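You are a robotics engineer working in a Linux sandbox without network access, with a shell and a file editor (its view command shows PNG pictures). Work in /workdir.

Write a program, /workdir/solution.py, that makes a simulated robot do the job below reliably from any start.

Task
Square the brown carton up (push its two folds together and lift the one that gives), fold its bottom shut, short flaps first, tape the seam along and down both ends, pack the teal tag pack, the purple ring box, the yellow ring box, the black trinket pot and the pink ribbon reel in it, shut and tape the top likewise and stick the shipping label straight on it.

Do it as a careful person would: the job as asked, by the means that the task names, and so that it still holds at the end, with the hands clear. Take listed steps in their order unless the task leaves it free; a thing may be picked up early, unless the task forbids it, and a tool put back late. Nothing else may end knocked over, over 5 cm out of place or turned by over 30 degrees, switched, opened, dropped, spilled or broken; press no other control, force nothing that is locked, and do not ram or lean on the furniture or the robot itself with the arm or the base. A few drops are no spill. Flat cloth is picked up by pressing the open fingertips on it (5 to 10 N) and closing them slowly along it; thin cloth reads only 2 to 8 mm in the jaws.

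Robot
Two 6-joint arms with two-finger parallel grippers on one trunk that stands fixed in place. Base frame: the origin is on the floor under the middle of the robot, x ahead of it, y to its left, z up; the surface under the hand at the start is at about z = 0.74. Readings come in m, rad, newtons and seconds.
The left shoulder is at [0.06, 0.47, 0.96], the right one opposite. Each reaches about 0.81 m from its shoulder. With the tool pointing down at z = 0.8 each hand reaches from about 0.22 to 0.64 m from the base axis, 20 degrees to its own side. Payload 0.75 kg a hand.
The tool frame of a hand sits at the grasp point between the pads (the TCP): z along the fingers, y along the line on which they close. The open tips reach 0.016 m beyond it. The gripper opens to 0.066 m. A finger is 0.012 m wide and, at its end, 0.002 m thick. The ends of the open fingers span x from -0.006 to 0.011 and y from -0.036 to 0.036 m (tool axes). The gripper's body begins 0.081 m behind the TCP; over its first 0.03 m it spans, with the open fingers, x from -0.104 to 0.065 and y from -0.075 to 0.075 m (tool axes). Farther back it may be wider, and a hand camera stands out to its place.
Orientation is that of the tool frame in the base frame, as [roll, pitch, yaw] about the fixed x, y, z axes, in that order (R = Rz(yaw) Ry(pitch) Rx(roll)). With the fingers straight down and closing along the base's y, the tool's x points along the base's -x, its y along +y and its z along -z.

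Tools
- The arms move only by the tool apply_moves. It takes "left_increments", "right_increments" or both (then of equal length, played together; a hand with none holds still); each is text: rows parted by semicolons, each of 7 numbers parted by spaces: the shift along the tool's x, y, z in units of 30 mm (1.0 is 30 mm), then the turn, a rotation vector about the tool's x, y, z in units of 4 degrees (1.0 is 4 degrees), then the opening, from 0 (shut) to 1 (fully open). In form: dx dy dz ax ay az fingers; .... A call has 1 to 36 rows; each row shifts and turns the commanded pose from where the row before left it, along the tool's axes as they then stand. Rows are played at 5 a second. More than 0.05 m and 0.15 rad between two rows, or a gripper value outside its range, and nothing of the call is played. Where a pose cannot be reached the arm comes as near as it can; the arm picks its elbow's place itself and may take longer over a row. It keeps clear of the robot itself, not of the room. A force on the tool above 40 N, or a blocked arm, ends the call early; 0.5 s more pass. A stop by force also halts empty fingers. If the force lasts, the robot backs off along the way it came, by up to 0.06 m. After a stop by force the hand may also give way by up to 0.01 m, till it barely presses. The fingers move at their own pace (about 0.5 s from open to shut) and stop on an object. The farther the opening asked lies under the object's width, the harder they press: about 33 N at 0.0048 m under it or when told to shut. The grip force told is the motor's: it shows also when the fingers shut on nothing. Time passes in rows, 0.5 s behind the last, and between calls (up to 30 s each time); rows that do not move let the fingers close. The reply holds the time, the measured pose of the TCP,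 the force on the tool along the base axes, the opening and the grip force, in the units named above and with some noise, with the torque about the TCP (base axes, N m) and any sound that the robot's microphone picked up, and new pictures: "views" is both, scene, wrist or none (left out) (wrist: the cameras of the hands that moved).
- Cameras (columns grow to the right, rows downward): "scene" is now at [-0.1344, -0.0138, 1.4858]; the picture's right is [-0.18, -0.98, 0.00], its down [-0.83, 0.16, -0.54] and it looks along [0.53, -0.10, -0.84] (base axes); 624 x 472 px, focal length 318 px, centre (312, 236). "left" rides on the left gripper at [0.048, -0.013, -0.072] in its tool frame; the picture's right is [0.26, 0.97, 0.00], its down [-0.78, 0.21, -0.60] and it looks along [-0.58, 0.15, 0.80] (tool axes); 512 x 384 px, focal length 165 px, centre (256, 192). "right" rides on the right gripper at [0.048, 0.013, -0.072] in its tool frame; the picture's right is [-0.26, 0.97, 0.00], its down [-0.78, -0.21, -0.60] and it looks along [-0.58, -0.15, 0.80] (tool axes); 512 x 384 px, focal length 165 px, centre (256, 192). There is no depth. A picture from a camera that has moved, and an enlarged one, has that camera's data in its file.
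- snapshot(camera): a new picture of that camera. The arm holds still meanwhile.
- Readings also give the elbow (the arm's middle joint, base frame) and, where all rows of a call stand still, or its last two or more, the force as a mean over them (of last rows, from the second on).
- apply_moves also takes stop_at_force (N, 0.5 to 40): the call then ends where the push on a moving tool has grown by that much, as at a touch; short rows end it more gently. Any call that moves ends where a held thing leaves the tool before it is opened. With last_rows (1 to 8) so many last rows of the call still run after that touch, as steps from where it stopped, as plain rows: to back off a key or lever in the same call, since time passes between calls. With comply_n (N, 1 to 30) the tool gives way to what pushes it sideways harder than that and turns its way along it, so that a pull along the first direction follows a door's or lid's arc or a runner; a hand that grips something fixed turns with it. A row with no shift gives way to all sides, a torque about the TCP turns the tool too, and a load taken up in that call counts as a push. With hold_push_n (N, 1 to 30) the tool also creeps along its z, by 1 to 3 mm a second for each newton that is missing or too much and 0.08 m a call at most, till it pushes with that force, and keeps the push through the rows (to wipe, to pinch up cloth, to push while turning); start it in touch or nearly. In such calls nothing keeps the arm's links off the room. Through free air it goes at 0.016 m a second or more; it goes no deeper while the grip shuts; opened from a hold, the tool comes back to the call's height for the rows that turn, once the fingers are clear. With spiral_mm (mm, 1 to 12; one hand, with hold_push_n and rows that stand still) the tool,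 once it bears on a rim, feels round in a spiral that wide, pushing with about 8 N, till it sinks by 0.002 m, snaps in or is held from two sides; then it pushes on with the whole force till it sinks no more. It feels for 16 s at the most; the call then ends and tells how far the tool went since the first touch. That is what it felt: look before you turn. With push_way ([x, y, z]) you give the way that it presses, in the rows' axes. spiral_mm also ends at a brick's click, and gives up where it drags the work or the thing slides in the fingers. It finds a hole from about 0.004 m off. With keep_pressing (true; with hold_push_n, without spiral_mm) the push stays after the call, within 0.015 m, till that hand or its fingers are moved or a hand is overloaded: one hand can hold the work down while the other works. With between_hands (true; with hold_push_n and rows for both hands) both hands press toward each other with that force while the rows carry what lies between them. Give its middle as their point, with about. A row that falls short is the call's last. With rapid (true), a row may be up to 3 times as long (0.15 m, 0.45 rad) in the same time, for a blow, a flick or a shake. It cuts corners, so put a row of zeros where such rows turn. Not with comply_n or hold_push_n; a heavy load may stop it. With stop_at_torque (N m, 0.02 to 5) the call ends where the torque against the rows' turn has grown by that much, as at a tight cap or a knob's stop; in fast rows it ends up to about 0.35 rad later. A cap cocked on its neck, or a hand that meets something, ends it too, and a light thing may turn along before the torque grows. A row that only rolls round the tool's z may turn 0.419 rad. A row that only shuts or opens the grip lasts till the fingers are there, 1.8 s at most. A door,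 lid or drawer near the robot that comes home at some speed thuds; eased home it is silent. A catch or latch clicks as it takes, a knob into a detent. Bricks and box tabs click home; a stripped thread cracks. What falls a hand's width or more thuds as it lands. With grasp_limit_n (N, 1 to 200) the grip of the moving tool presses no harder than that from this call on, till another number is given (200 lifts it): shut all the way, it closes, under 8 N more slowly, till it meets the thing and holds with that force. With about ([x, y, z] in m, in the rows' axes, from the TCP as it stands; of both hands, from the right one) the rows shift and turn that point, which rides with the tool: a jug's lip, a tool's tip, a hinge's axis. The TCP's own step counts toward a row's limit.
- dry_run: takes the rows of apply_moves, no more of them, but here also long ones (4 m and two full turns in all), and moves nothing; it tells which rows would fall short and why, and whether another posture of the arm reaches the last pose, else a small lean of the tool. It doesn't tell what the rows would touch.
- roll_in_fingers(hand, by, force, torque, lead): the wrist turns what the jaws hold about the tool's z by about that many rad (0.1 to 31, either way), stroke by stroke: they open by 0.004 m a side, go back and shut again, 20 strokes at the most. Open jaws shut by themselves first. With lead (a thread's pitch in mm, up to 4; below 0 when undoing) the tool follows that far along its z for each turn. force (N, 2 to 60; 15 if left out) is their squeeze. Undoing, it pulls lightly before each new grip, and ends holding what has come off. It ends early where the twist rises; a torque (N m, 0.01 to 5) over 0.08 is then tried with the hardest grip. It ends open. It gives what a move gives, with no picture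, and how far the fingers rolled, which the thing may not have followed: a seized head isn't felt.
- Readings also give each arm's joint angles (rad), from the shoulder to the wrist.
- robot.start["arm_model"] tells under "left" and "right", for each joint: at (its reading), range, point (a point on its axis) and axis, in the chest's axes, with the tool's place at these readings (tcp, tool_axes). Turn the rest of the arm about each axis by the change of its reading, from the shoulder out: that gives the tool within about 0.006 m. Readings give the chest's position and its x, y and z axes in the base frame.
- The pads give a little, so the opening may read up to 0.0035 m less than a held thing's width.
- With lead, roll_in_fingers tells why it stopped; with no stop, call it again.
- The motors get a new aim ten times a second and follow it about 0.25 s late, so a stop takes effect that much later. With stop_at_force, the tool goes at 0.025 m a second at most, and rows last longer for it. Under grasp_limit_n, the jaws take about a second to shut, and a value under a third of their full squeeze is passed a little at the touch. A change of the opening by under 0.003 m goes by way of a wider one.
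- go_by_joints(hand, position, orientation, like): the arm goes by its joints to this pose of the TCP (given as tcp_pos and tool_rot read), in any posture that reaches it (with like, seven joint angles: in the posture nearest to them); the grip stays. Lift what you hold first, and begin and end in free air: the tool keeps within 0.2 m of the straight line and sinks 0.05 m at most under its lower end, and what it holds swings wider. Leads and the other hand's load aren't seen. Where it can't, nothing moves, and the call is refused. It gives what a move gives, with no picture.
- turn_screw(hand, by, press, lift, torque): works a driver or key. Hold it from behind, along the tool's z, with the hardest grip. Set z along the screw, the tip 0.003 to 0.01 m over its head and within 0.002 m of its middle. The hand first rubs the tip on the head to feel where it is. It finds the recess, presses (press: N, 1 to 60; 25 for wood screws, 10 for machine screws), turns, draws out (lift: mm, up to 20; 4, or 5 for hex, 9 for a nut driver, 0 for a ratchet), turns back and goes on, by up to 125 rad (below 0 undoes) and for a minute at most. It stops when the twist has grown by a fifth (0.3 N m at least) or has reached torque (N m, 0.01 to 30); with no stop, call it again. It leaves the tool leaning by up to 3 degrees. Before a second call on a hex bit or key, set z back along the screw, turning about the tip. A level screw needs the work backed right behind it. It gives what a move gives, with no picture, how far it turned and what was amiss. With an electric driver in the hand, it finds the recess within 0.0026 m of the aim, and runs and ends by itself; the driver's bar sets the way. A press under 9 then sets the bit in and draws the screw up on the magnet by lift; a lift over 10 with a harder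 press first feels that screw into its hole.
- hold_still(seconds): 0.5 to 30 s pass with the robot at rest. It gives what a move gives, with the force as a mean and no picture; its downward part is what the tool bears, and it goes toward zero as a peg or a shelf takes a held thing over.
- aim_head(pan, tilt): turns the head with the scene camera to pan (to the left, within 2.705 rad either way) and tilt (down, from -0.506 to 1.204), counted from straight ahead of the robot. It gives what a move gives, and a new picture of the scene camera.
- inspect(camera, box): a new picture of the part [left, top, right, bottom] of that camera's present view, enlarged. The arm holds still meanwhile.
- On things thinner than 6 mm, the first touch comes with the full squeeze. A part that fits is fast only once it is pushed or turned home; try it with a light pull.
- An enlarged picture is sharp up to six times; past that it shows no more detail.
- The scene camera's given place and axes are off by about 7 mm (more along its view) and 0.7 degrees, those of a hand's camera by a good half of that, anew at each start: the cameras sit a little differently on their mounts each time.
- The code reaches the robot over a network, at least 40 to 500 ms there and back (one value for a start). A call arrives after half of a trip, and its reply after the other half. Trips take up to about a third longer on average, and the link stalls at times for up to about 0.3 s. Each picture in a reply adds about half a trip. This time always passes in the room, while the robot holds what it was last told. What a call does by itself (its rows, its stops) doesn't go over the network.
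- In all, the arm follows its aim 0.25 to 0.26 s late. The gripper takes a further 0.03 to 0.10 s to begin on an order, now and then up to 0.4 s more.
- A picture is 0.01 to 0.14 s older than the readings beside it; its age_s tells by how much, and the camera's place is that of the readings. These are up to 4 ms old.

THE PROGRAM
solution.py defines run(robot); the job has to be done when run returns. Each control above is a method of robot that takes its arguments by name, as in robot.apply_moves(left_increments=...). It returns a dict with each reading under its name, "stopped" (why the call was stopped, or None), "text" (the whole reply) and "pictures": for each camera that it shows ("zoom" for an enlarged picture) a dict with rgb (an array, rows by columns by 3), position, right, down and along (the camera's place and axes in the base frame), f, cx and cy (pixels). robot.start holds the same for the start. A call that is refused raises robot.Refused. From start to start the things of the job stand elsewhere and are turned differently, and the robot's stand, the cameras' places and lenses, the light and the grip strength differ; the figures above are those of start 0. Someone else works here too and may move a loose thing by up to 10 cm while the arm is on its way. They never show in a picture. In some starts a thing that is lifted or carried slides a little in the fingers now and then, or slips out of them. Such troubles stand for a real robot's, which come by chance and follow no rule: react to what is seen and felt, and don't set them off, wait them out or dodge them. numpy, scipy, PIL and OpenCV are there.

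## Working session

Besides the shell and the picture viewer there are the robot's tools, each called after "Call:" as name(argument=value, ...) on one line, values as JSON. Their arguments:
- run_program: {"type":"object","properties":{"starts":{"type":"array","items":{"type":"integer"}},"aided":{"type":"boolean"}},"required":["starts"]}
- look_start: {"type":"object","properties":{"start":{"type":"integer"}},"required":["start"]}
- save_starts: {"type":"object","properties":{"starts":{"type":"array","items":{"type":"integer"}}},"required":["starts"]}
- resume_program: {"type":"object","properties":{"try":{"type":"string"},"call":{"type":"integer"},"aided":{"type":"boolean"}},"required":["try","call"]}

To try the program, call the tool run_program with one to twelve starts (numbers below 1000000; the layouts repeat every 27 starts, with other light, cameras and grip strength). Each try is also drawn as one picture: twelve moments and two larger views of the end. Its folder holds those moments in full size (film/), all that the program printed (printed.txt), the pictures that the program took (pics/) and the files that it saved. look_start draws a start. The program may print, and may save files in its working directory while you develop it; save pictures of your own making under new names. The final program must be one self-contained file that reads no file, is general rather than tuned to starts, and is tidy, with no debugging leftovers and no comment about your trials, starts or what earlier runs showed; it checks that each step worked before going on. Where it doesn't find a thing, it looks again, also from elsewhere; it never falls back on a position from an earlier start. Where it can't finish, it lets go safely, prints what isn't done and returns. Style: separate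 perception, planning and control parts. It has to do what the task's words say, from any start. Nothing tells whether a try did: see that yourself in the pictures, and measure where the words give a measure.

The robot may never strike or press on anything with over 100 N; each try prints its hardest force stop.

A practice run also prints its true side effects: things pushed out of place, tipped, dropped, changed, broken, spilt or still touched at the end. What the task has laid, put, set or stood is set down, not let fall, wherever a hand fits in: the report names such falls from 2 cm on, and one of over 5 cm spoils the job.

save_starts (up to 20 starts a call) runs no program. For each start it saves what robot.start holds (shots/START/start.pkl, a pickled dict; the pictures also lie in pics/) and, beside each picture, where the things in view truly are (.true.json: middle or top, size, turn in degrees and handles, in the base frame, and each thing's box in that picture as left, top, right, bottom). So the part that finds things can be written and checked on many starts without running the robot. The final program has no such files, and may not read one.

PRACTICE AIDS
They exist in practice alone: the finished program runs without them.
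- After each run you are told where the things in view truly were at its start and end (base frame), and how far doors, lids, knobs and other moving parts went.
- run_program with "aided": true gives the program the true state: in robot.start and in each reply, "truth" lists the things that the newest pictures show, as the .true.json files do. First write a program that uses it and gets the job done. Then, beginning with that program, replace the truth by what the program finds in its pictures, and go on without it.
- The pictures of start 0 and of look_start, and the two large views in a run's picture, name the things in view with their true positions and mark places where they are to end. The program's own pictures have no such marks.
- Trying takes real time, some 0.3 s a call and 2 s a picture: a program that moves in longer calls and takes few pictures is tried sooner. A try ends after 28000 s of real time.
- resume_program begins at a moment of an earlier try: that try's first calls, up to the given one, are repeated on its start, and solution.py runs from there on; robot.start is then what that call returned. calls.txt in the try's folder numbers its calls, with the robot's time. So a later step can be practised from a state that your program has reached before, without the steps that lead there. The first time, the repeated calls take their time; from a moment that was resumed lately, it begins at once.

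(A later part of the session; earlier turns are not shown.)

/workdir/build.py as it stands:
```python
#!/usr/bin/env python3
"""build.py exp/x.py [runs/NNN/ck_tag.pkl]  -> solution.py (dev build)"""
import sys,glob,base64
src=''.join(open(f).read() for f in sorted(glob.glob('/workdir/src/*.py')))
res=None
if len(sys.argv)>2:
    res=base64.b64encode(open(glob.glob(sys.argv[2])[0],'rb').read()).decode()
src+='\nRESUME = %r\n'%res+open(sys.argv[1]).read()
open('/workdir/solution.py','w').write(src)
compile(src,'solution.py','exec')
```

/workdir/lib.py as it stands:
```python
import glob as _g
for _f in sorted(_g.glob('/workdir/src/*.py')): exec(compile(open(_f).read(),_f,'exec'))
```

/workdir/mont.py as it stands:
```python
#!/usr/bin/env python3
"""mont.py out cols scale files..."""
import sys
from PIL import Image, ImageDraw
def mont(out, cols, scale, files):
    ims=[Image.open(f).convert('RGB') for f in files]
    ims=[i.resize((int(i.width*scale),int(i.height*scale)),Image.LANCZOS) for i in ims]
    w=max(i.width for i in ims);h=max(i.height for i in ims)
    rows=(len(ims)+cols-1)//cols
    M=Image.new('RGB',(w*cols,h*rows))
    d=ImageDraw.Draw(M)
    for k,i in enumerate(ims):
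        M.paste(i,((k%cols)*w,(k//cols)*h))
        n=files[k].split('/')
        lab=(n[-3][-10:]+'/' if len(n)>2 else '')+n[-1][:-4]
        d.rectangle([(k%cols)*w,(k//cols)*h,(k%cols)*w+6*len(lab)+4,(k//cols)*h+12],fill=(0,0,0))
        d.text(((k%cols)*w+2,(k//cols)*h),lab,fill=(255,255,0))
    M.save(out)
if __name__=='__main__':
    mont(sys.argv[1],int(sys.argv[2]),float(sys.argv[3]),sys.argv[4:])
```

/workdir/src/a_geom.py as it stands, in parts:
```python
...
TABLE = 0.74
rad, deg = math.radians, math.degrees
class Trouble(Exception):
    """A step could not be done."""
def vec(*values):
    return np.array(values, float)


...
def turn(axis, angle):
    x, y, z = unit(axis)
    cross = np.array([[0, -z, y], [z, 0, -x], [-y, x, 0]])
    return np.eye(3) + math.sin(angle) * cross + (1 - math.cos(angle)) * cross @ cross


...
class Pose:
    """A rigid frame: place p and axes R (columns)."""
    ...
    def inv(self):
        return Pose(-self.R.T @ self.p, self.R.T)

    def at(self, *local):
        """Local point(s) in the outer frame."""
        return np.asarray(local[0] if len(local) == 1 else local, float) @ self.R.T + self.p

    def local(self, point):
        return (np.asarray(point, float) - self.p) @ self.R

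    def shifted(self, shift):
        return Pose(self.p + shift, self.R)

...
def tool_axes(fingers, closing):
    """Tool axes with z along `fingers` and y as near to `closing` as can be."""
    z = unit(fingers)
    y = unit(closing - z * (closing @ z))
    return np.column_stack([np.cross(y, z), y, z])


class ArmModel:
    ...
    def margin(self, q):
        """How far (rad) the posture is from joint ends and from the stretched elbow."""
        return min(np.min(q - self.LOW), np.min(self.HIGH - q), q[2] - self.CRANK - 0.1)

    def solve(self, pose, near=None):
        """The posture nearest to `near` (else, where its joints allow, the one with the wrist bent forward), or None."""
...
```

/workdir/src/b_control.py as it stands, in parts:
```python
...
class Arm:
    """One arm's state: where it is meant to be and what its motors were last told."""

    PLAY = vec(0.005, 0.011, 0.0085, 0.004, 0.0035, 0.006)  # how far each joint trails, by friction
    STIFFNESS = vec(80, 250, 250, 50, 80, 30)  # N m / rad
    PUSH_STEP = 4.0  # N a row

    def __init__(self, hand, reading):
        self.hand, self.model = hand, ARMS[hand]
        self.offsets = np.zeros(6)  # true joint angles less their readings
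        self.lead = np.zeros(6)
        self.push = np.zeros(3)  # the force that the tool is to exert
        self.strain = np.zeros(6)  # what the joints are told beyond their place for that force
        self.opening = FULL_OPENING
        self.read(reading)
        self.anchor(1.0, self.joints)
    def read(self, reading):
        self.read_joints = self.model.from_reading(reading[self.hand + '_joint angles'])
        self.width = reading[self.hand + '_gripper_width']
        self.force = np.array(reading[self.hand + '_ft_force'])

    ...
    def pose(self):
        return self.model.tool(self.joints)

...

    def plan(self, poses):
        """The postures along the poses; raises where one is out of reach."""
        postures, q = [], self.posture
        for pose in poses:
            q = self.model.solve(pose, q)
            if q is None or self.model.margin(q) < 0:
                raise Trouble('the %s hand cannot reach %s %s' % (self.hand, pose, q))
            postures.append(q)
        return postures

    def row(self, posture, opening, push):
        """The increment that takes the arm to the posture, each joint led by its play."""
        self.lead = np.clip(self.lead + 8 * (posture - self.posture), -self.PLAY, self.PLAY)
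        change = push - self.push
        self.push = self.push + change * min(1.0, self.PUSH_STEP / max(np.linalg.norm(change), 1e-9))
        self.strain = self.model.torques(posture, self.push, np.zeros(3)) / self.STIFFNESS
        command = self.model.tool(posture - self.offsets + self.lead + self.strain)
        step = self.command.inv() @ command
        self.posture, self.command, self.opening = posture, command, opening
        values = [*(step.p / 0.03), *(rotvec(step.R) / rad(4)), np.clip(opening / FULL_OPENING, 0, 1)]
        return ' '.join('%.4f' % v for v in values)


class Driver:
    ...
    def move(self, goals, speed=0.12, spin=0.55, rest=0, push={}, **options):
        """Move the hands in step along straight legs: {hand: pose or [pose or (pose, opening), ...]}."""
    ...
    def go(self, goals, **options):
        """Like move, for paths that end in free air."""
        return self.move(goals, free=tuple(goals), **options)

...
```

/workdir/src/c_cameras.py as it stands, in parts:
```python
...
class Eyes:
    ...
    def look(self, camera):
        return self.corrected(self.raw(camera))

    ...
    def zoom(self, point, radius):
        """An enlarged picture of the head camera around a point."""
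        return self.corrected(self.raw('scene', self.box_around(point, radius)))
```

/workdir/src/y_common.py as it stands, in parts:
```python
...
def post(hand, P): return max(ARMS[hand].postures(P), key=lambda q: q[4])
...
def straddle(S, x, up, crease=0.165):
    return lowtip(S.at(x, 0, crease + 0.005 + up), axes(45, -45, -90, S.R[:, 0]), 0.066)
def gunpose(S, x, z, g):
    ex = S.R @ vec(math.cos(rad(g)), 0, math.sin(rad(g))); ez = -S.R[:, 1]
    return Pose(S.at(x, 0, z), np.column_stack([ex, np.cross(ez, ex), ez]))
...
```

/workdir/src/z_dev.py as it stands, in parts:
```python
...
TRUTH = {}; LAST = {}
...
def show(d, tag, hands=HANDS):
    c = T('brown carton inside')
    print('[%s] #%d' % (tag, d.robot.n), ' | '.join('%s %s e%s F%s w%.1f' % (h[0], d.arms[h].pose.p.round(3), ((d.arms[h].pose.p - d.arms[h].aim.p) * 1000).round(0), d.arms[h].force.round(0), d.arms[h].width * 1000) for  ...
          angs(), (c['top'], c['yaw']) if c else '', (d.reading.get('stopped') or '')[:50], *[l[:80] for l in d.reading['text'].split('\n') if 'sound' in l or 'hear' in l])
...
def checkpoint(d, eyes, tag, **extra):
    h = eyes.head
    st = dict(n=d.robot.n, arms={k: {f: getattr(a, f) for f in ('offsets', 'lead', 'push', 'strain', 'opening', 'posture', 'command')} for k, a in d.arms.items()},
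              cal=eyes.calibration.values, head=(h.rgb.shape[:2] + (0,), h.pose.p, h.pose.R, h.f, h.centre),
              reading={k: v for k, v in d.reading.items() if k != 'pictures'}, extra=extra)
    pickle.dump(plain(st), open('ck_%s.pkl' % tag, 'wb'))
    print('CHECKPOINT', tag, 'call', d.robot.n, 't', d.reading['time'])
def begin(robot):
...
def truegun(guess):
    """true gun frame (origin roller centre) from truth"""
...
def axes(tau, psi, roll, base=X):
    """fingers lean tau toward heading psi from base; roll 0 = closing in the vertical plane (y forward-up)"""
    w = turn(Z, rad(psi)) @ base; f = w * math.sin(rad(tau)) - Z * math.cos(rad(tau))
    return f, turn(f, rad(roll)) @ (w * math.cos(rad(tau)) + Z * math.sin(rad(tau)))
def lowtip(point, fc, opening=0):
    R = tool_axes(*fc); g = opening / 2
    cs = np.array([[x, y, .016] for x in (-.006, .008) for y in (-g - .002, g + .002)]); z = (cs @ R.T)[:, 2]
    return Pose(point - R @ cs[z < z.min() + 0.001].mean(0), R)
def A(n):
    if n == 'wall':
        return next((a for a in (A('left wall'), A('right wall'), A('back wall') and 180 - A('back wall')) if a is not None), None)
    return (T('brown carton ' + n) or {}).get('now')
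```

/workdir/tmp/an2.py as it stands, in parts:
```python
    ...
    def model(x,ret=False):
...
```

Call:
resume_program(try="053_start7", call=264, aided=true)

```text
start 7: the program ran to its end; ended at 343 s after 25 calls; force stops 0; side effects: carton back bottom is still touched; carton front bottom is still touched; tape gun is still touched; picture: runs/054_start7/film.png
truly, at the start (base frame, m): brown carton middle [0.419, -0.052, 0.742], turned -85.0 degrees; teal tag pack middle [0.54, 0.212, 0.76], turned -90.0 degrees; brown carton inside top [0.379, -0.055, 0.818], turned -85.0 degrees; purple ring box middle [0.369, 0.262, 0.768], turned -90.0 degrees; yellow ring box middle [0.369, 0.162, 0.768], turned -90.0 degrees; black trinket pot middle [0.456, 0.262, 0.771], turned -90.0 degrees; pink ribbon reel middle [0.456, 0.162, 0.761], turned -90.0 degrees; shipping label middle [0.66, 0.194, 0.815], turned -89.0 degrees; brown carton left bottom flap middle [0.336, -0.023, 0.748], turned to 0.0 degrees (shut 90.0, open 0.0); brown carton front bottom flap middle [0.335, -0.058, 0.742], turned to 0.0 degrees (shut 90.0, open 0.0); black work board middle [0.454, 0.212, 0.744], turned -90.0 degrees; brown carton left wall middle [0.416, -0.017, 0.748], turned to 2.0 degrees (shut 90.0, open 0.0); brown carton back bottom flap middle [0.347, -0.208, 0.751], turned to 0.0 degrees (shut 90.0, open 0.0); brown carton back wall middle [0.431, -0.201, 0.751], turned to 178.0 degrees (shut 90.0, open 0.0); brown carton left top flap middle [0.496, -0.01, 0.748], turned to 0.0 degrees (shut 90.0, open 0.0); brown carton front top flap middle [0.502, -0.045, 0.742], turned to 0.0 degrees (shut 90.0, open 0.0)
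truly, at the end (base frame, m): brown carton middle [0.377, -0.03, 0.863], turned 175.0 degrees; teal tag pack middle [0.54, 0.212, 0.76], turned -90.0 degrees; brown carton inside top [0.369, -0.106, 0.903], turned 175.0 degrees; purple ring box middle [0.369, 0.262, 0.768], turned -90.0 degrees; yellow ring box middle [0.369, 0.162, 0.768], turned -90.0 degrees; black trinket pot middle [0.456, 0.262, 0.771], turned -90.0 degrees; pink ribbon reel middle [0.456, 0.162, 0.761], turned -90.0 degrees; shipping label middle [0.66, 0.194, 0.815], turned -89.0 degrees; brown carton right bottom flap middle [0.292, -0.101, 0.903], turned to 90.0 degrees (shut 90.0, open 0.0); red tape gun middle [0.48, -0.127, 1.059], turned -14.0 degrees; brown carton right wall middle [0.256, -0.096, 0.86], turned to 87.4 degrees (shut 90.0, open 0.0); brown carton back bottom flap middle [0.359, -0.144, 0.909], turned to 90.3 degrees (shut 90.0, open 0.0); brown carton front bottom flap middle [0.372, -0.068, 0.909], turned to 90.3 degrees (shut 90.0, open 0.0); brown carton back wall middle [0.357, -0.182, 0.863], turned to 92.6 degrees (shut 90.0, open 0.0); brown carton right top flap middle [0.258, -0.096, 0.781], turned to 0.5 degrees (shut 90.0, open 0.0); brown carton left bottom flap middle [0.439, -0.111, 0.907], turned to 90.0 degrees (shut 90.0, open 0.0)
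truly, parts that move: brown carton left bottom flap turns from 90 (shut) to 0 (open) degrees: 0 at the start, 0 to 90 on the way, 90 at the end; brown carton front bottom flap turns from 90 (shut) to 0 (open) degrees: 0 at the start, 0 to 90.3 on the way, 90.3 at the end; brown carton left wall turns from 90 (shut) to 0 (open) degrees: 2 at the start, 2 to 87.4 on the way, 87.4 at the end; brown carton back bottom flap turns from 90 (shut) to 0 (open) degrees: 0 at the start, 0 to 90.3 on the way, 90.3 at the end; brown carton back wall turns from 90 (shut) to 0 (open) degrees: 178 at the start, 92.5 to 178 on the way, 92.6 at the end; brown carton left top flap turns from 90 (shut) to 0 (open) degrees: 0 at the start, -1.1 to 0 on the way, -1.1 at the end; brown carton front top flap turns from 90 (shut) to 0 (open) degrees: 0 at the start, 0 to 0 on the way, 0 at the end; brown carton right bottom flap turns from 90 (shut) to 0 (open) degrees: 90 at the start, 90 to 90 on the way, 90 at the end
2 [[0.376, -0.102, 0.901], 176.0] []
press model [ 0.122  0.007 -0.05 ] true [ 0.12   0.01  -0.049] F [10.  2. -4.] [-1. -0. 23.] rbf=90 rw=88 bbf=90 fbf=90 bw=92 [[0.376, -0.102, 0.901], 176.0] []
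-0.035 model [ 0.122  0.005 -0.035] true [ 0.12   0.007 -0.035] F [ 4. -0. -7.] [-0. -0. 23.] rbf=90 rw=88 bbf=90 fbf=90 bw=92 [[0.376, -0.102, 0.901], 176.0] []
-0.015 model [ 0.122  0.005 -0.014] true [ 0.122  0.006 -0.015] F [ 4. -0. -7.] [-1. -1. 23.] rbf=90 rw=88 bbf=90 fbf=90 bw=92 [[0.376, -0.102, 0.901], 176.0] []
0.003 model [0.12  0.007 0.005] true [0.118 0.006 0.006] F [ 2. -0. -5.] [ 0. -0. 24.] rbf=90 rw=88 bbf=90 fbf=90 bw=92 [[0.376, -0.102, 0.901], 176.0] []
30 model [0.117 0.006 0.007] true [0.117 0.01  0.007] F [11.  4. -1.] [-0. -0. 24.] rbf=90 rw=88 bbf=90 fbf=90 bw=92 [[0.376, -0.102, 0.901], 176.0] []
60 model [0.116 0.002 0.007] true [0.116 0.006 0.007] F [10.  4.  1.] [-1. -0. 23.] rbf=90 rw=88 bbf=90 fbf=90 bw=92 [[0.376, -0.102, 0.901], 176.0] [] heard: rip
90 model [ 0.12  -0.013 -0.005] true [ 0.12  -0.011 -0.005] F [ 9.  3. -3.] [-1. -1. 23.] rbf=90 rw=88 bbf=90 fbf=90 bw=92 [[0.375, -0.102, 0.901], 176.0] []
0.09 model [ 0.111 -0.024 -0.004] true [ 0.119 -0.011 -0.006] F [12.  2. -1.] [-2.  1. 24.] rbf=90 rw=88 bbf=90 fbf=90 bw=92 [[0.375, -0.102, 0.901], 176.0] [] heard: rip
0.06 model [ 0.087 -0.026 -0.003] true [ 0.12  -0.02  -0.004] F [11.  2. -2.] [-2.  0. 24.] rbf=90 rw=87 bbf=90 fbf=90 bw=93 [[0.374, -0.102, 0.901], 176.0] []
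0.03 model [ 0.065 -0.028  0.002] true [ 0.115 -0.036  0.004] F [15.  1. -2.] [-4.  0. 27.] rbf=90 rw=87 bbf=90 fbf=90 bw=93 [[0.369, -0.106, 0.903], 175.0] []
CHECKPOINT ontop call 289 t 342.9
time: 342.9
left_tcp_pos: [0.2973, -0.0868, 0.9225]
left_tool_rot: [-3.112, 0.759, 2.344]
left_ft_force: [-3.5, 0.3, 26.6]
left_moment: [0.32, -0.52, -0.04]
left_gripper_width: 0.0659
left_grasp_force: 0.1
left_joint angles: [1.26, 0.529, 0.0, 1.459, -0.6, 0.518, 0.88]
left_elbow: [0.1235, 0.2767, 1.1869]
right_tcp_pos: [0.4469, -0.1179, 1.0924]
right_tool_rot: [2.946, -0.909, 1.592]
right_ft_force: [14.9, 1.3, -2.3]
right_moment: [0.01, -1.47, 0.13]
right_gripper_width: 0.026
right_grasp_force: 33.4
right_joint angles: [0.51, 0.154, 0.0, 1.532, 0.834, 0.925, 1.819]
right_elbow: [0.1521, -0.4186, 1.2478]
right joints allow a turn about the tool's z of: [1.222, -4.887]
chest position: [0.0, 0.0001, 0.9599]
chest axes: [[1.0, 0.0, 0.0001], [0.0, 1.0, -0.0001], [-0.0001, 0.0001, 1.0]]
head pan, tilt: [-0.122, 0.881]
```

```bash
cd /workdir && head -4 runs/054_start7/printed.txt | cut -c1-200; ./mont.py tmp/m.png 2 1.0 $(ls runs/054_start7/pics/*.png | tail -1) $(ls runs/054_start7/film/*.png | tail -1)
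```

```text
beside model [ 0.152  0.004 -0.051] true [ 0.15   0.008 -0.051] F [ 8.  4. -4.] [-2. -0. 23.] rbf=90 rw=88 bbf=90 fbf=90 bw=92 [[0.376, -0.102, 0.901], 176.0] []
CHECKPOINT beside call 266 t 324.3
touch model [ 0.13   0.003 -0.05 ] true [ 0.129  0.006 -0.049] F [ 8.  4. -4.] [-0. -1. 23.] rbf=90 rw=88 bbf=90 fbf=90 bw=92 [[0.376, -0.102, 0.901], 176.0] []
press model [ 0.122  0.007 -0.05 ] true [ 0.12   0.01  -0.049] F [10.  2. -4.] [-1. -0. 23.] rbf=90 rw=88 bbf=90 fbf=90 bw=92 [[0.376, -0.102, 0.901], 176.0] []
```

View /workdir/tmp/m.png

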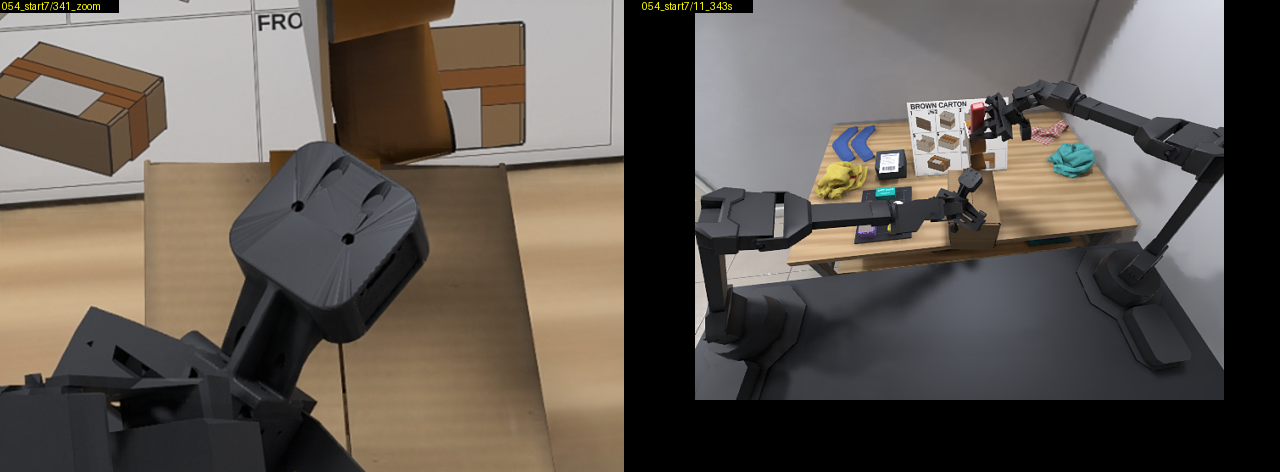

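```bash
cd /workdir
cat > exp/e39.py <<'E'
def run(robot):
    d,eyes,st=begin(robot)
    S=st['S']@Pose((-0.0035,0,0)); ex=S.R[:,0]; hold=st['hold']; c=0.165
    def say(tag):
        g=truegun(d.right.pose@hold); m=S.local((d.right.pose@hold).p)-c*Z
        print(tag,m.round(3),g and (S.local(g.p)-c*Z).round(3),'F',d.right.force.round(),round(d.right.width*1000,1),A('front bottom flap'),A('back bottom flap'),[LAST['brown carton inside'][k] for k in ('top','yaw')],[t for n,t in TRUTH.items() if 'tape' in n and 'gun' not in n],*[l[:80] for l in d.reading['text'].split('\n') if 'sound' in l or 'hear' in l])
    def G(x,z,g): return gunpose(S,x,c+z,g).shifted(-0.006*Y)@hold.inv()
    W=5*Z
    def step(tag,P,F,speed=0.03,**k): d.move({'right':P},speed=speed,push={'right':W+F},**k); say(tag)
    step('press',G(0.1255,-0.05,272),-5*ex,rest=2)
    step('up',G(0.1255,-0.005,272),-4*ex+2*Z)
    step('up',G(0.1255,0.026,272),3*Z)
    step('in',G(0.10,0.026,272),-3*ex)
    step('down',G(0.098,0.0165,272),-2*ex-8*Z,rest=1)
    step('roll',G(0.06,0.0165,272),-3*ex-8*Z)
    step('roll',G(0.03,0.0165,272),-3*ex-8*Z)
    checkpoint(d,eyes,'ontop',S=S,hold=hold,G=st['G'])
    up=straddle(S,-0.075,0.05)
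    d.go({'left':[up,up.shifted(vec(-0.03,0.12,0.02))]}); say('L off')
    eyes.zoom(S.at(0.03,0,c),0.13); eyes.look('left')
    checkpoint(d,eyes,'Loff',S=S,hold=hold,G=st['G'])
    step('roll',G(0.0,0.0165,272),-3*ex-12*Z)
    step('roll',G(-0.04,0.0165,276),-3*ex-12*Z)
    eyes.zoom(S.at(0.03,0,c),0.13); eyes.look('left')
E
./build.py exp/e39.py runs/054_start7/ck_beside.pkl
```

```text
(no output)
```

Call:
resume_program(try="054_start7", call=266, aided=true)

```text
start 7: the program ran to its end; ended at 350 s after 24 calls; force stops 0; side effects: tape gun is still touched; picture: runs/055_start7/film.png
truly, at the start (base frame, m): brown carton middle [0.419, -0.052, 0.742], turned -85.0 degrees; teal tag pack middle [0.54, 0.212, 0.76], turned -90.0 degrees; brown carton inside top [0.379, -0.055, 0.818], turned -85.0 degrees; purple ring box middle [0.369, 0.262, 0.768], turned -90.0 degrees; yellow ring box middle [0.369, 0.162, 0.768], turned -90.0 degrees; black trinket pot middle [0.456, 0.262, 0.771], turned -90.0 degrees; pink ribbon reel middle [0.456, 0.162, 0.761], turned -90.0 degrees; shipping label middle [0.66, 0.194, 0.815], turned -89.0 degrees; brown carton left bottom flap middle [0.336, -0.023, 0.748], turned to 0.0 degrees (shut 90.0, open 0.0); brown carton front bottom flap middle [0.335, -0.058, 0.742], turned to 0.0 degrees (shut 90.0, open 0.0); black work board middle [0.454, 0.212, 0.744], turned -90.0 degrees; brown carton left wall middle [0.416, -0.017, 0.748], turned to 2.0 degrees (shut 90.0, open 0.0); brown carton back bottom flap middle [0.347, -0.208, 0.751], turned to 0.0 degrees (shut 90.0, open 0.0); brown carton back wall middle [0.431, -0.201, 0.751], turned to 178.0 degrees (shut 90.0, open 0.0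); brown carton left top flap middle [0.496, -0.01, 0.748], turned to 0.0 degrees (shut 90.0, open 0.0); brown carton front top flap middle [0.502, -0.045, 0.742], turned to 0.0 degrees (shut 90.0, open 0.0)
truly, at the end (base frame, m): brown carton middle [0.38, -0.029, 0.861], turned 177.0 degrees; teal tag pack middle [0.54, 0.212, 0.76], turned -90.0 degrees; brown carton inside top [0.375, -0.105, 0.901], turned 177.0 degrees; purple ring box middle [0.369, 0.262, 0.768], turned -90.0 degrees; yellow ring box middle [0.369, 0.162, 0.768], turned -90.0 degrees; pink ribbon reel middle [0.456, 0.162, 0.761], turned -90.0 degrees; shipping label middle [0.66, 0.194, 0.815], turned -89.0 degrees; red tape gun middle [0.362, -0.104, 1.067], turned -12.0 degrees; brown carton right bottom flap middle [0.298, -0.102, 0.903], turned to 90.0 degrees (shut 90.0, open 0.0); brown carton front bottom flap middle [0.377, -0.067, 0.907], turned to 90.3 degrees (shut 90.0, open 0.0); brown carton right wall middle [0.26, -0.098, 0.861], turned to 87.5 degrees (shut 90.0, open 0.0); brown carton back bottom flap middle [0.366, -0.143, 0.907], turned to 90.3 degrees (shut 90.0, open 0.0); brown carton left bottom flap middle [0.445, -0.108, 0.903], turned to 90.0 degrees (shut 90.0, open 0.0); brown carton right top flap middle [0.261, -0.098, 0.781], turned to 0.5 degrees (shut 90.0, open 0.0); brown carton front top flap middle [0.379, -0.032, 0.778], turned to 4.9 degrees (shut 90.0, open 0.0); brown carton back wall middle [0.364, -0.182, 0.861], turned to 92.5 degrees (shut 90.0, open 0.0)
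truly, parts that move: brown carton left bottom flap turns from 90 (shut) to 0 (open) degrees: 0 at the start, 0 to 90 on the way, 90 at the end; brown carton front bottom flap turns from 90 (shut) to 0 (open) degrees: 0 at the start, 0 to 90.3 on the way, 90.3 at the end; brown carton left wall turns from 90 (shut) to 0 (open) degrees: 2 at the start, 2 to 87.5 on the way, 87.5 at the end; brown carton back bottom flap turns from 90 (shut) to 0 (open) degrees: 0 at the start, 0 to 90.3 on the way, 90.3 at the end; brown carton back wall turns from 90 (shut) to 0 (open) degrees: 178 at the start, 92.5 to 178 on the way, 92.5 at the end; brown carton left top flap turns from 90 (shut) to 0 (open) degrees: 0 at the start, 0 to 0 on the way, 0 at the end; brown carton front top flap turns from 90 (shut) to 0 (open) degrees: 0 at the start, 0 to 6 on the way, 4.9 at the end; brown carton right bottom flap turns from 90 (shut) to 0 (open) degrees: 90 at the start, 90 to 90 on the way, 90 at the end
press [ 0.125  0.003 -0.049] [ 0.125  0.006 -0.049] F [ 8.  2. -5.] 21.9 90.3 90.3 [[0.376, -0.102, 0.901], 176.0] []
up [ 0.125  0.001 -0.   ] [0.123 0.005 0.   ] F [ 3.  0. -6.] 21.9 90.3 90.3 [[0.376, -0.102, 0.901], 176.0] []
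up [0.125 0.    0.038] [0.126 0.006 0.038] F [-7. -3. -8.] 21.9 90.3 90.3 [[0.376, -0.102, 0.901], 176.0] []
in [0.096 0.002 0.028] [0.095 0.004 0.028] F [ 7.  4. -2.] 21.9 90.3 90.3 [[0.376, -0.102, 0.901], 176.0] []
down [ 0.093 -0.002  0.014] [ 0.093 -0.002  0.015] F [7. 2. 3.] 21.9 90.3 90.3 [[0.376, -0.101, 0.901], 176.0] [] heard: rip
roll [ 0.056 -0.005  0.015] [ 0.056 -0.002  0.015] F [6. 2. 2.] 21.9 90.3 90.3 [[0.376, -0.101, 0.901], 176.0] [] heard: rip
roll [ 0.025 -0.004  0.015] [ 0.025 -0.002  0.015] F [5. 2. 1.] 21.9 90.3 90.3 [[0.376, -0.101, 0.901], 176.0] [] heard: rip
CHECKPOINT ontop call 280 t 339.7
L off [ 0.025 -0.004  0.016] [ 0.024 -0.004  0.015] F [5. 1. 2.] 21.9 90.3 90.3 [[0.375, -0.104, 0.901], 176.0] []
CHECKPOINT Loff call 284 t 343.9
roll [-0.004 -0.006  0.015] [-0.005 -0.006  0.015] F [4. 2. 6.] 21.9 90.3 90.3 [[0.375, -0.105, 0.901], 177.0] [] heard: rip
roll [-0.042 -0.008  0.016] [-0.044 -0.005  0.015] F [4. 2. 6.] 21.9 90.3 90.3 [[0.375, -0.105, 0.901], 177.0] [] heard: rip
```

```bash
cd /workdir && ./mont.py tmp/m.png 2 1.0 $(ls runs/055_start7/pics/*.png | tail -4)
```

```text
(no output)
```

View /workdir/tmp/m.png

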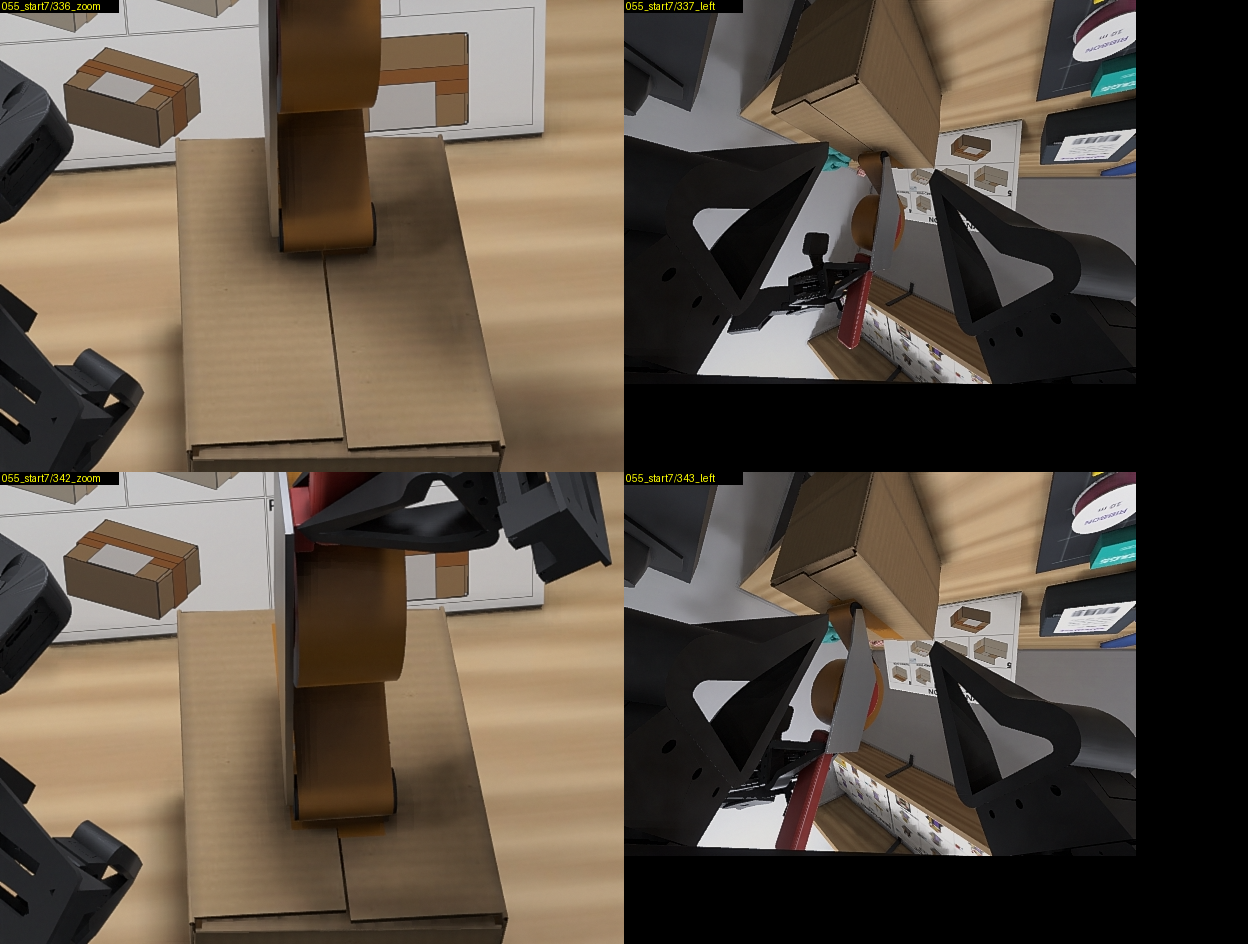

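```bash
cd /workdir
cat >> src/y_common.py <<'E'
def pin(S, x, up, crease=0.165):
    return lowtip(S.at(x, 0.045, crease + 0.004 + up), axes(58, -90, -90, S.R[:, 0]), 0.066)
class Taper:
    def __init__(s, d, S, hold, c=0.165): s.d, s.S, s.hold, s.c = d, S, hold, c; s.ex = S.R[:, 0]
    def say(s, tag):
        d, S = s.d, s.S; g = truegun(d.right.pose @ s.hold); m = S.local((d.right.pose @ s.hold).p) - s.c * Z
        print(tag, m.round(3), g and (S.local(g.p) - s.c * Z).round(3), 'F', d.right.force.round(), round(d.right.width * 1000, 1), *[LAST['brown carton inside'][k] for k in ('top', 'yaw')], *[t for n, t in TRUTH.items() if 'tape' in n and 'gun' not in n], *[l[:80] for l in d.reading['text'].split('\n') if 'sound' in l or 'hear' in l])
    def G(s, x, z, g): return gunpose(s.S, x, s.c + z, g) @ s.hold.inv()
    def step(s, x, z, g, fx=0, fz=0, speed=0.03, **k):
        s.d.move({'right': s.G(x, z, g)}, speed=speed, push={'right': (5 + fz) * Z + fx * s.ex}, **k); s.say('%.3f %.3f %d (%d %d)' % (x, z, g, fx, fz))
E
cat > exp/e40.py <<'E'
def run(robot):
    d,eyes,st=begin(robot)
    S=st['S'].shifted(-0.003*Y); t=Taper(d,S,st['hold']); c=0.165
    t.step(-0.01,0.0155,280,-2,-10); t.step(-0.05,0.0155,295,-2,-10)
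    d.go({'left':[pin(S,0.05,0.06).shifted(0.05*Y),pin(S,0.05,0.02)]}); d.move({'left':pin(S,0.05,0)},speed=0.04,push={'left':-20*Z})
    t.step(-0.08,0.0155,312,-2,-10); t.step(-0.105,0.0155,322,-2,-10)
    eyes.zoom(S.at(-0.08,0,c),0.1)
    checkpoint(d,eyes,'edge',S=S,hold=st['hold'],G=st['G'])
    t.step(-0.122,0.012,325,0,-8); t.step(-0.127,0.0,325,5,-5); t.step(-0.125,-0.015,325,8,-2); t.step(-0.125,-0.03,325,8,-2); t.step(-0.125,-0.05,325,8,-2)
    eyes.zoom(S.at(-0.08,0,c),0.1)
    checkpoint(d,eyes,'low',S=S,hold=st['hold'],G=st['G'])
    t.step(-0.125,-0.05,312,8,0); t.step(-0.126,-0.05,302,8,0); t.step(-0.128,-0.052,292,8,0)
    t.step(-0.15,-0.06,292); t.step(-0.18,-0.02,292)
    d.move({'right':t.G(-0.17,0.03,292).shifted(-0.13*Y)},push={'right':5*Z}); t.say('away')
    eyes.zoom(S.at(-0.06,0,c-0.02),0.1)
    d.go({'left':pin(S,0.05,0.06).shifted(0.1*Y)}); show(d,'free')
    eyes.zoom(S.at(0,0,c),0.13)
E
./build.py exp/e40.py runs/055_start7/ck_Loff.pkl
```

```text
(no output)
```

Call:
resume_program(try="055_start7", call=284, aided=true)

```text
start 7: the program crashed; ended at 357 s after 8 calls; force stops 0; side effects: carton front bottom is still touched; tape gun is still touched; picture: runs/056_start7/film.png
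truly, at the start (base frame, m): brown carton middle [0.419, -0.052, 0.742], turned -85.0 degrees; teal tag pack middle [0.54, 0.212, 0.76], turned -90.0 degrees; brown carton inside top [0.379, -0.055, 0.818], turned -85.0 degrees; purple ring box middle [0.369, 0.262, 0.768], turned -90.0 degrees; yellow ring box middle [0.369, 0.162, 0.768], turned -90.0 degrees; black trinket pot middle [0.456, 0.262, 0.771], turned -90.0 degrees; pink ribbon reel middle [0.456, 0.162, 0.761], turned -90.0 degrees; shipping label middle [0.66, 0.194, 0.815], turned -89.0 degrees; brown carton left bottom flap middle [0.336, -0.023, 0.748], turned to 0.0 degrees (shut 90.0, open 0.0); brown carton front bottom flap middle [0.335, -0.058, 0.742], turned to 0.0 degrees (shut 90.0, open 0.0); black work board middle [0.454, 0.212, 0.744], turned -90.0 degrees; brown carton left wall middle [0.416, -0.017, 0.748], turned to 2.0 degrees (shut 90.0, open 0.0); brown carton back bottom flap middle [0.347, -0.208, 0.751], turned to 0.0 degrees (shut 90.0, open 0.0); brown carton back wall middle [0.431, -0.201, 0.751], turned to 178.0 degrees (shut 90.0, open 0.0); brown carton left top flap middle [0.496, -0.01, 0.748], turned to 0.0 degrees (shut 90.0, open 0.0); brown carton front top flap middle [0.502, -0.045, 0.742], turned to 0.0 degrees (shut 90.0, open 0.0)
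truly, at the end (base frame, m): brown carton middle [0.38, -0.029, 0.861], turned 176.0 degrees; teal tag pack middle [0.54, 0.212, 0.76], turned -90.0 degrees; brown carton inside top [0.375, -0.106, 0.901], turned 176.0 degrees; purple ring box middle [0.369, 0.262, 0.768], turned -90.0 degrees; yellow ring box middle [0.369, 0.162, 0.768], turned -90.0 degrees; black trinket pot middle [0.456, 0.262, 0.771], turned -90.0 degrees; pink ribbon reel middle [0.456, 0.162, 0.761], turned -90.0 degrees; shipping label middle [0.66, 0.194, 0.815], turned -89.0 degrees; brown carton front bottom flap middle [0.377, -0.067, 0.907], turned to 90.3 degrees (shut 90.0, open 0.0); red tape gun middle [0.304, -0.098, 1.069], turned -5.0 degrees; brown carton back bottom flap middle [0.366, -0.144, 0.907], turned to 90.2 degrees (shut 90.0, open 0.0); brown carton right bottom flap middle [0.298, -0.102, 0.903], turned to 90.0 degrees (shut 90.0, open 0.0); brown carton back wall middle [0.364, -0.182, 0.861], turned to 92.5 degrees (shut 90.0, open 0.0); brown carton front top flap middle [0.38, -0.032, 0.777], turned to 4.6 degrees (shut 90.0, open 0.0); brown carton right wall middle [0.26, -0.099, 0.861], turned to 87.5 degrees (shut 90.0, open 0.0); brown carton right top flap middle [0.261, -0.099, 0.781], turned to 0.5 degrees (shut 90.0, open 0.0)
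truly, parts that move: brown carton left bottom flap turns from 90 (shut) to 0 (open) degrees: 0 at the start, 0 to 0 on the way, 0 at the end; brown carton front bottom flap turns from 90 (shut) to 0 (open) degrees: 0 at the start, 0 to 90.3 on the way, 90.3 at the end; brown carton left wall turns from 90 (shut) to 0 (open) degrees: 2 at the start, 2 to 2 on the way, 2 at the end; brown carton back bottom flap turns from 90 (shut) to 0 (open) degrees: 0 at the start, 0 to 90.3 on the way, 90.2 at the end; brown carton back wall turns from 90 (shut) to 0 (open) degrees: 178 at the start, 92.5 to 178 on the way, 92.5 at the end; brown carton left top flap turns from 90 (shut) to 0 (open) degrees: 0 at the start, 0 to 0 on the way, 0 at the end; brown carton front top flap turns from 90 (shut) to 0 (open) degrees: 0 at the start, 0 to 5.9 on the way, 4.6 at the end; brown carton right bottom flap turns from 90 (shut) to 0 (open) degrees: 90 at the start, 90 to 90 on the way, 90 at the end
-0.010 0.015 280 (-2 -10) [-0.009 -0.001  0.016] [-0.008 -0.001  0.015] F [4. 2. 4.] 21.7 [0.375, -0.106, 0.901] 176.0 heard: rip, rip
-0.050 0.015 295 (-2 -10) [-0.048 -0.001  0.016] [-0.048 -0.     0.014] F [3. 1. 4.] 21.7 [0.375, -0.106, 0.901] 176.0 heard: rip, rip
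Traceback (most recent call last):
  File "solution.py", line 769, in run
    t.step(-0.08,0.0155,312,-2,-10); t.step(-0.105,0.0155,322,-2,-10)
    ~~~~~~^^^^^^^^^^^^^^^^^^^^^^^^^
  File "solution.py", line 650, in step
    s.d.move({'right': s.G(x, z, g)}, speed=speed, push={'right': (5 + fz) * Z + fx * s.ex}, **k); s.say('%.3f %.3f %d (%d %d)' % (x, z, g, fx, fz))
    ~~~~~~~~^^^^^^^^^^^^^^^^^^^^^^^^^^^^^^^^^^^^^^^^^^^^^^^^^^^^^^^^^^^^^^^^^^^^^^^^^^^^^^^^^^^^^
  File "solution.py", line 323, in move
    paths[hand] = [(q, opening, push.get(hand, np.zeros(3))) for q, opening in zip(self.arms[hand].plan(poses), openings)]
                                                                                   ~~~~~~~~~~~~~~~~~~~~^^^^^^^
  File "solution.py", line 237, in plan
    raise Trouble('the %s hand cannot reach %s %s' % (self.hand, pose, q))
<run_path>.Trouble: the right hand cannot reach Pose([ 0.217  -0.0888  1.0821], z=[ 0.403  0.796 -0.452], y=[ 0.795 -0.06   0.604]) [ 1.2393 -0.3651  2.2378 -0.6259  0.2103  3.0758]
```

```bash
cd /workdir && cat > tmp/c.py <<'E'
from geo import *
hold=Pose((-0.1522,-0.0303,0.0992),tool_axes(vec(-0.57,0.004,-0.822),Y))
S=Pose(vec(0.372,-0.105,TABLE),turn(Z,rad(-4)))
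for c in (0.165,0.091):
  print('crease',c,'  g:',list(range(270,351,10)))
  for x,z in ((0,.015),(-.04,.015),(-.08,.015),(-.11,.015),(-.125,0),(-.125,-.05)):
    print('%6.3f %6.3f'%(x,z),*['%4d/%3d/%4d'%tuple(np.degrees(post('right',gunpose(S,x,c+z,g)@hold.inv())[3:])) for g in range(270,351,10)],sep=' |')
E
python3 - < tmp/c.py
```

```text
crease 0.165   g: [270, 280, 290, 300, 310, 320, 330, 340, 350]
 0.000  0.015 |  52/ 56/ 106 |  50/ 46/ 101 |  47/ 34/  97 |  42/ 21/  95 |  25/  7/ 107 |-118/  9/-113 |-131/ 25/-104 |-136/ 42/-102 |-139/ 59/-101
-0.040  0.015 |  52/ 52/ 107 |  48/ 42/ 104 |  42/ 30/ 104 |  27/ 17/ 113 | -33/  8/ 169 |-101/ 17/-126 |-117/ 32/-113 |-124/ 47/-108 |-128/ 63/-105
-0.080  0.015 |  51/ 48/ 110 |  45/ 38/ 110 |  33/ 26/ 116 |   3/ 15/ 141 | -59/ 15/-160 | -93/ 26/-130 |-107/ 40/-119 |-114/ 53/-113 |-119/ 66/-109
-0.110  0.015 |  50/ 45/ 113 |  41/ 34/ 116 |  22/ 23/ 129 | -18/ 16/ 165 | -66/ 21/-150 | -90/ 33/-130 |-101/ 45/-121 |-108/ 58/-115 |-112/ 69/-111
-0.125  0.000 |  51/ 42/ 111 |  41/ 31/ 116 |  18/ 20/ 134 | -32/ 15/-178 | -75/ 23/-139 | -93/ 36/-124 |-102/ 49/-117 |-107/ 61/-112 |-111/ 72/-109
-0.125 -0.050 |  61/ 36/  98 |  56/ 24/ 100 |  36/ 10/ 115 | -74/  8/-136 |-101/ 23/-110 |-108/ 38/-105 |-111/ 52/-102 |-113/ 65/-100 |-113/ 76/ -98
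crease 0.091   g: [270, 280, 290, 300, 310, 320, 330, 340, 350]
 0.000  0.015 |  61/ 49/  91 |  63/ 38/  83 |  68/ 26/  73 |  86/ 14/  49 | 162/ 10/ -29 |-158/ 23/ -71 |-149/ 40/ -82 |-146/ 57/ -86 |-144/ 74/ -88
-0.040  0.015 |  62/ 45/  91 |  63/ 34/  85 |  67/ 21/  76 |  90/  8/  50 |-154/ 10/ -68 |-139/ 27/ -85 |-136/ 44/ -89 |-135/ 60/ -90 |-134/ 75/ -90
-0.080  0.015 |  63/ 41/  93 |  63/ 29/  88 |  63/ 15/  84 | 106/  0/  38 |-124/ 15/ -93 |-124/ 32/ -95 |-124/ 48/ -94 |-124/ 63/ -94 |-124/ 76/ -93
-0.110  0.015 |  63/ 37/  94 |  61/ 25/  93 |  53/ 11/  97 | -89/  5/-122 |-111/ 21/-103 |-115/ 37/-100 |-116/ 52/ -98 |-117/ 65/ -96 |-117/ 76/ -95
-0.125  0.000 |  67/ 34/  91 |  66/ 21/  88 |  63/  7/  89 |-110/  8/ -99 |-114/ 25/ -97 |-115/ 41/ -96 |-115/ 55/ -95 |-115/ 67/ -94 |-114/ 78/ -94
-0.125 -0.050 |  83/ 31/  72 |  95/ 20/  57 | 142/ 10/   8 |-151/ 17/ -57 |-133/ 32/ -75 |-126/ 47/ -80 |-122/ 61/ -82 |-118/ 72/ -84 |-116/ 82/ -86
```

```bash
cd /workdir && python3 - <<'E'
s=open('src/b_control.py').read()
old=s[s.index("    def plan(self, poses):"):s.index("    def row(self")]
new='''    def plan(self, poses):
        """The postures along the poses; raises where one is out of reach.

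        Where the wrist comes nearly straight, the joints go evenly from the posture before to the one after.
        """
        postures, skipped = [self.posture], 0
        for k, pose in enumerate(poses):
            last = postures[-1]
            q = self.model.solve(pose, last)
            if q is not None and abs(q[4]) < self.STRAIGHT and k < len(poses) - 1:
                skipped += 1
                continue
            if q is None or self.model.margin(q) < 0:
                raise Trouble('the %s hand cannot reach %s %s' % (self.hand, pose, q))
            postures += [last + (q - last) * (i + 1) / (skipped + 1) for i in range(skipped + 1)]
            skipped = 0
        return postures[1:]

'''
s=s.replace(old,new).replace("    PUSH_STEP = 4.0  # N a row\n","    PUSH_STEP = 4.0  # N a row\n    STRAIGHT = 0.15  # rad; bent less, the wrist's two rolls cannot be told apart\n")
open('src/b_control.py','w').write(s)
s=open('exp/e40.py').read()
s=s.replace("""    t.step(-0.01,0.0155,280,-2,-10); t.step(-0.05,0.0155,295,-2,-10)
""","""    print([(x,round(deg(min(post('right',t.G(x,0.0155,g))[4] for g in range(290,330))),1)) for x in (0.06,0.04,0.02,0,-0.02,-0.04)])
    t.step(0.01,0.0155,290,-2,-8); t.step(0.005,0.0155,325,0,-7); print(np.degrees(d.right.joints)); t.step(-0.045,0.0155,320,-2,-8)
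""")
s=s.replace("t.step(-0.08,0.0155,312,-2,-10); t.step(-0.105,0.0155,322,-2,-10)","t.step(-0.08,0.0155,314,-2,-8); t.step(-0.105,0.0155,314,-2,-8)")
s=s.replace("t.step(-0.122,0.012,325,0,-8)","t.step(-0.122,0.012,320,0,-8)")
s=s.replace("t.step(-0.125,-0.05,312,8,0); t.step(-0.126,-0.05,302,8,0); t.step(-0.128,-0.052,292,8,0)","t.step(-0.125,-0.05,310,8,0); t.step(-0.128,-0.052,290,8,0)").replace("292","290")
open('exp/e40.py','w').write(s)
E
./build.py exp/e40.py runs/055_start7/ck_Loff.pkl
```

```text
(no output)
```

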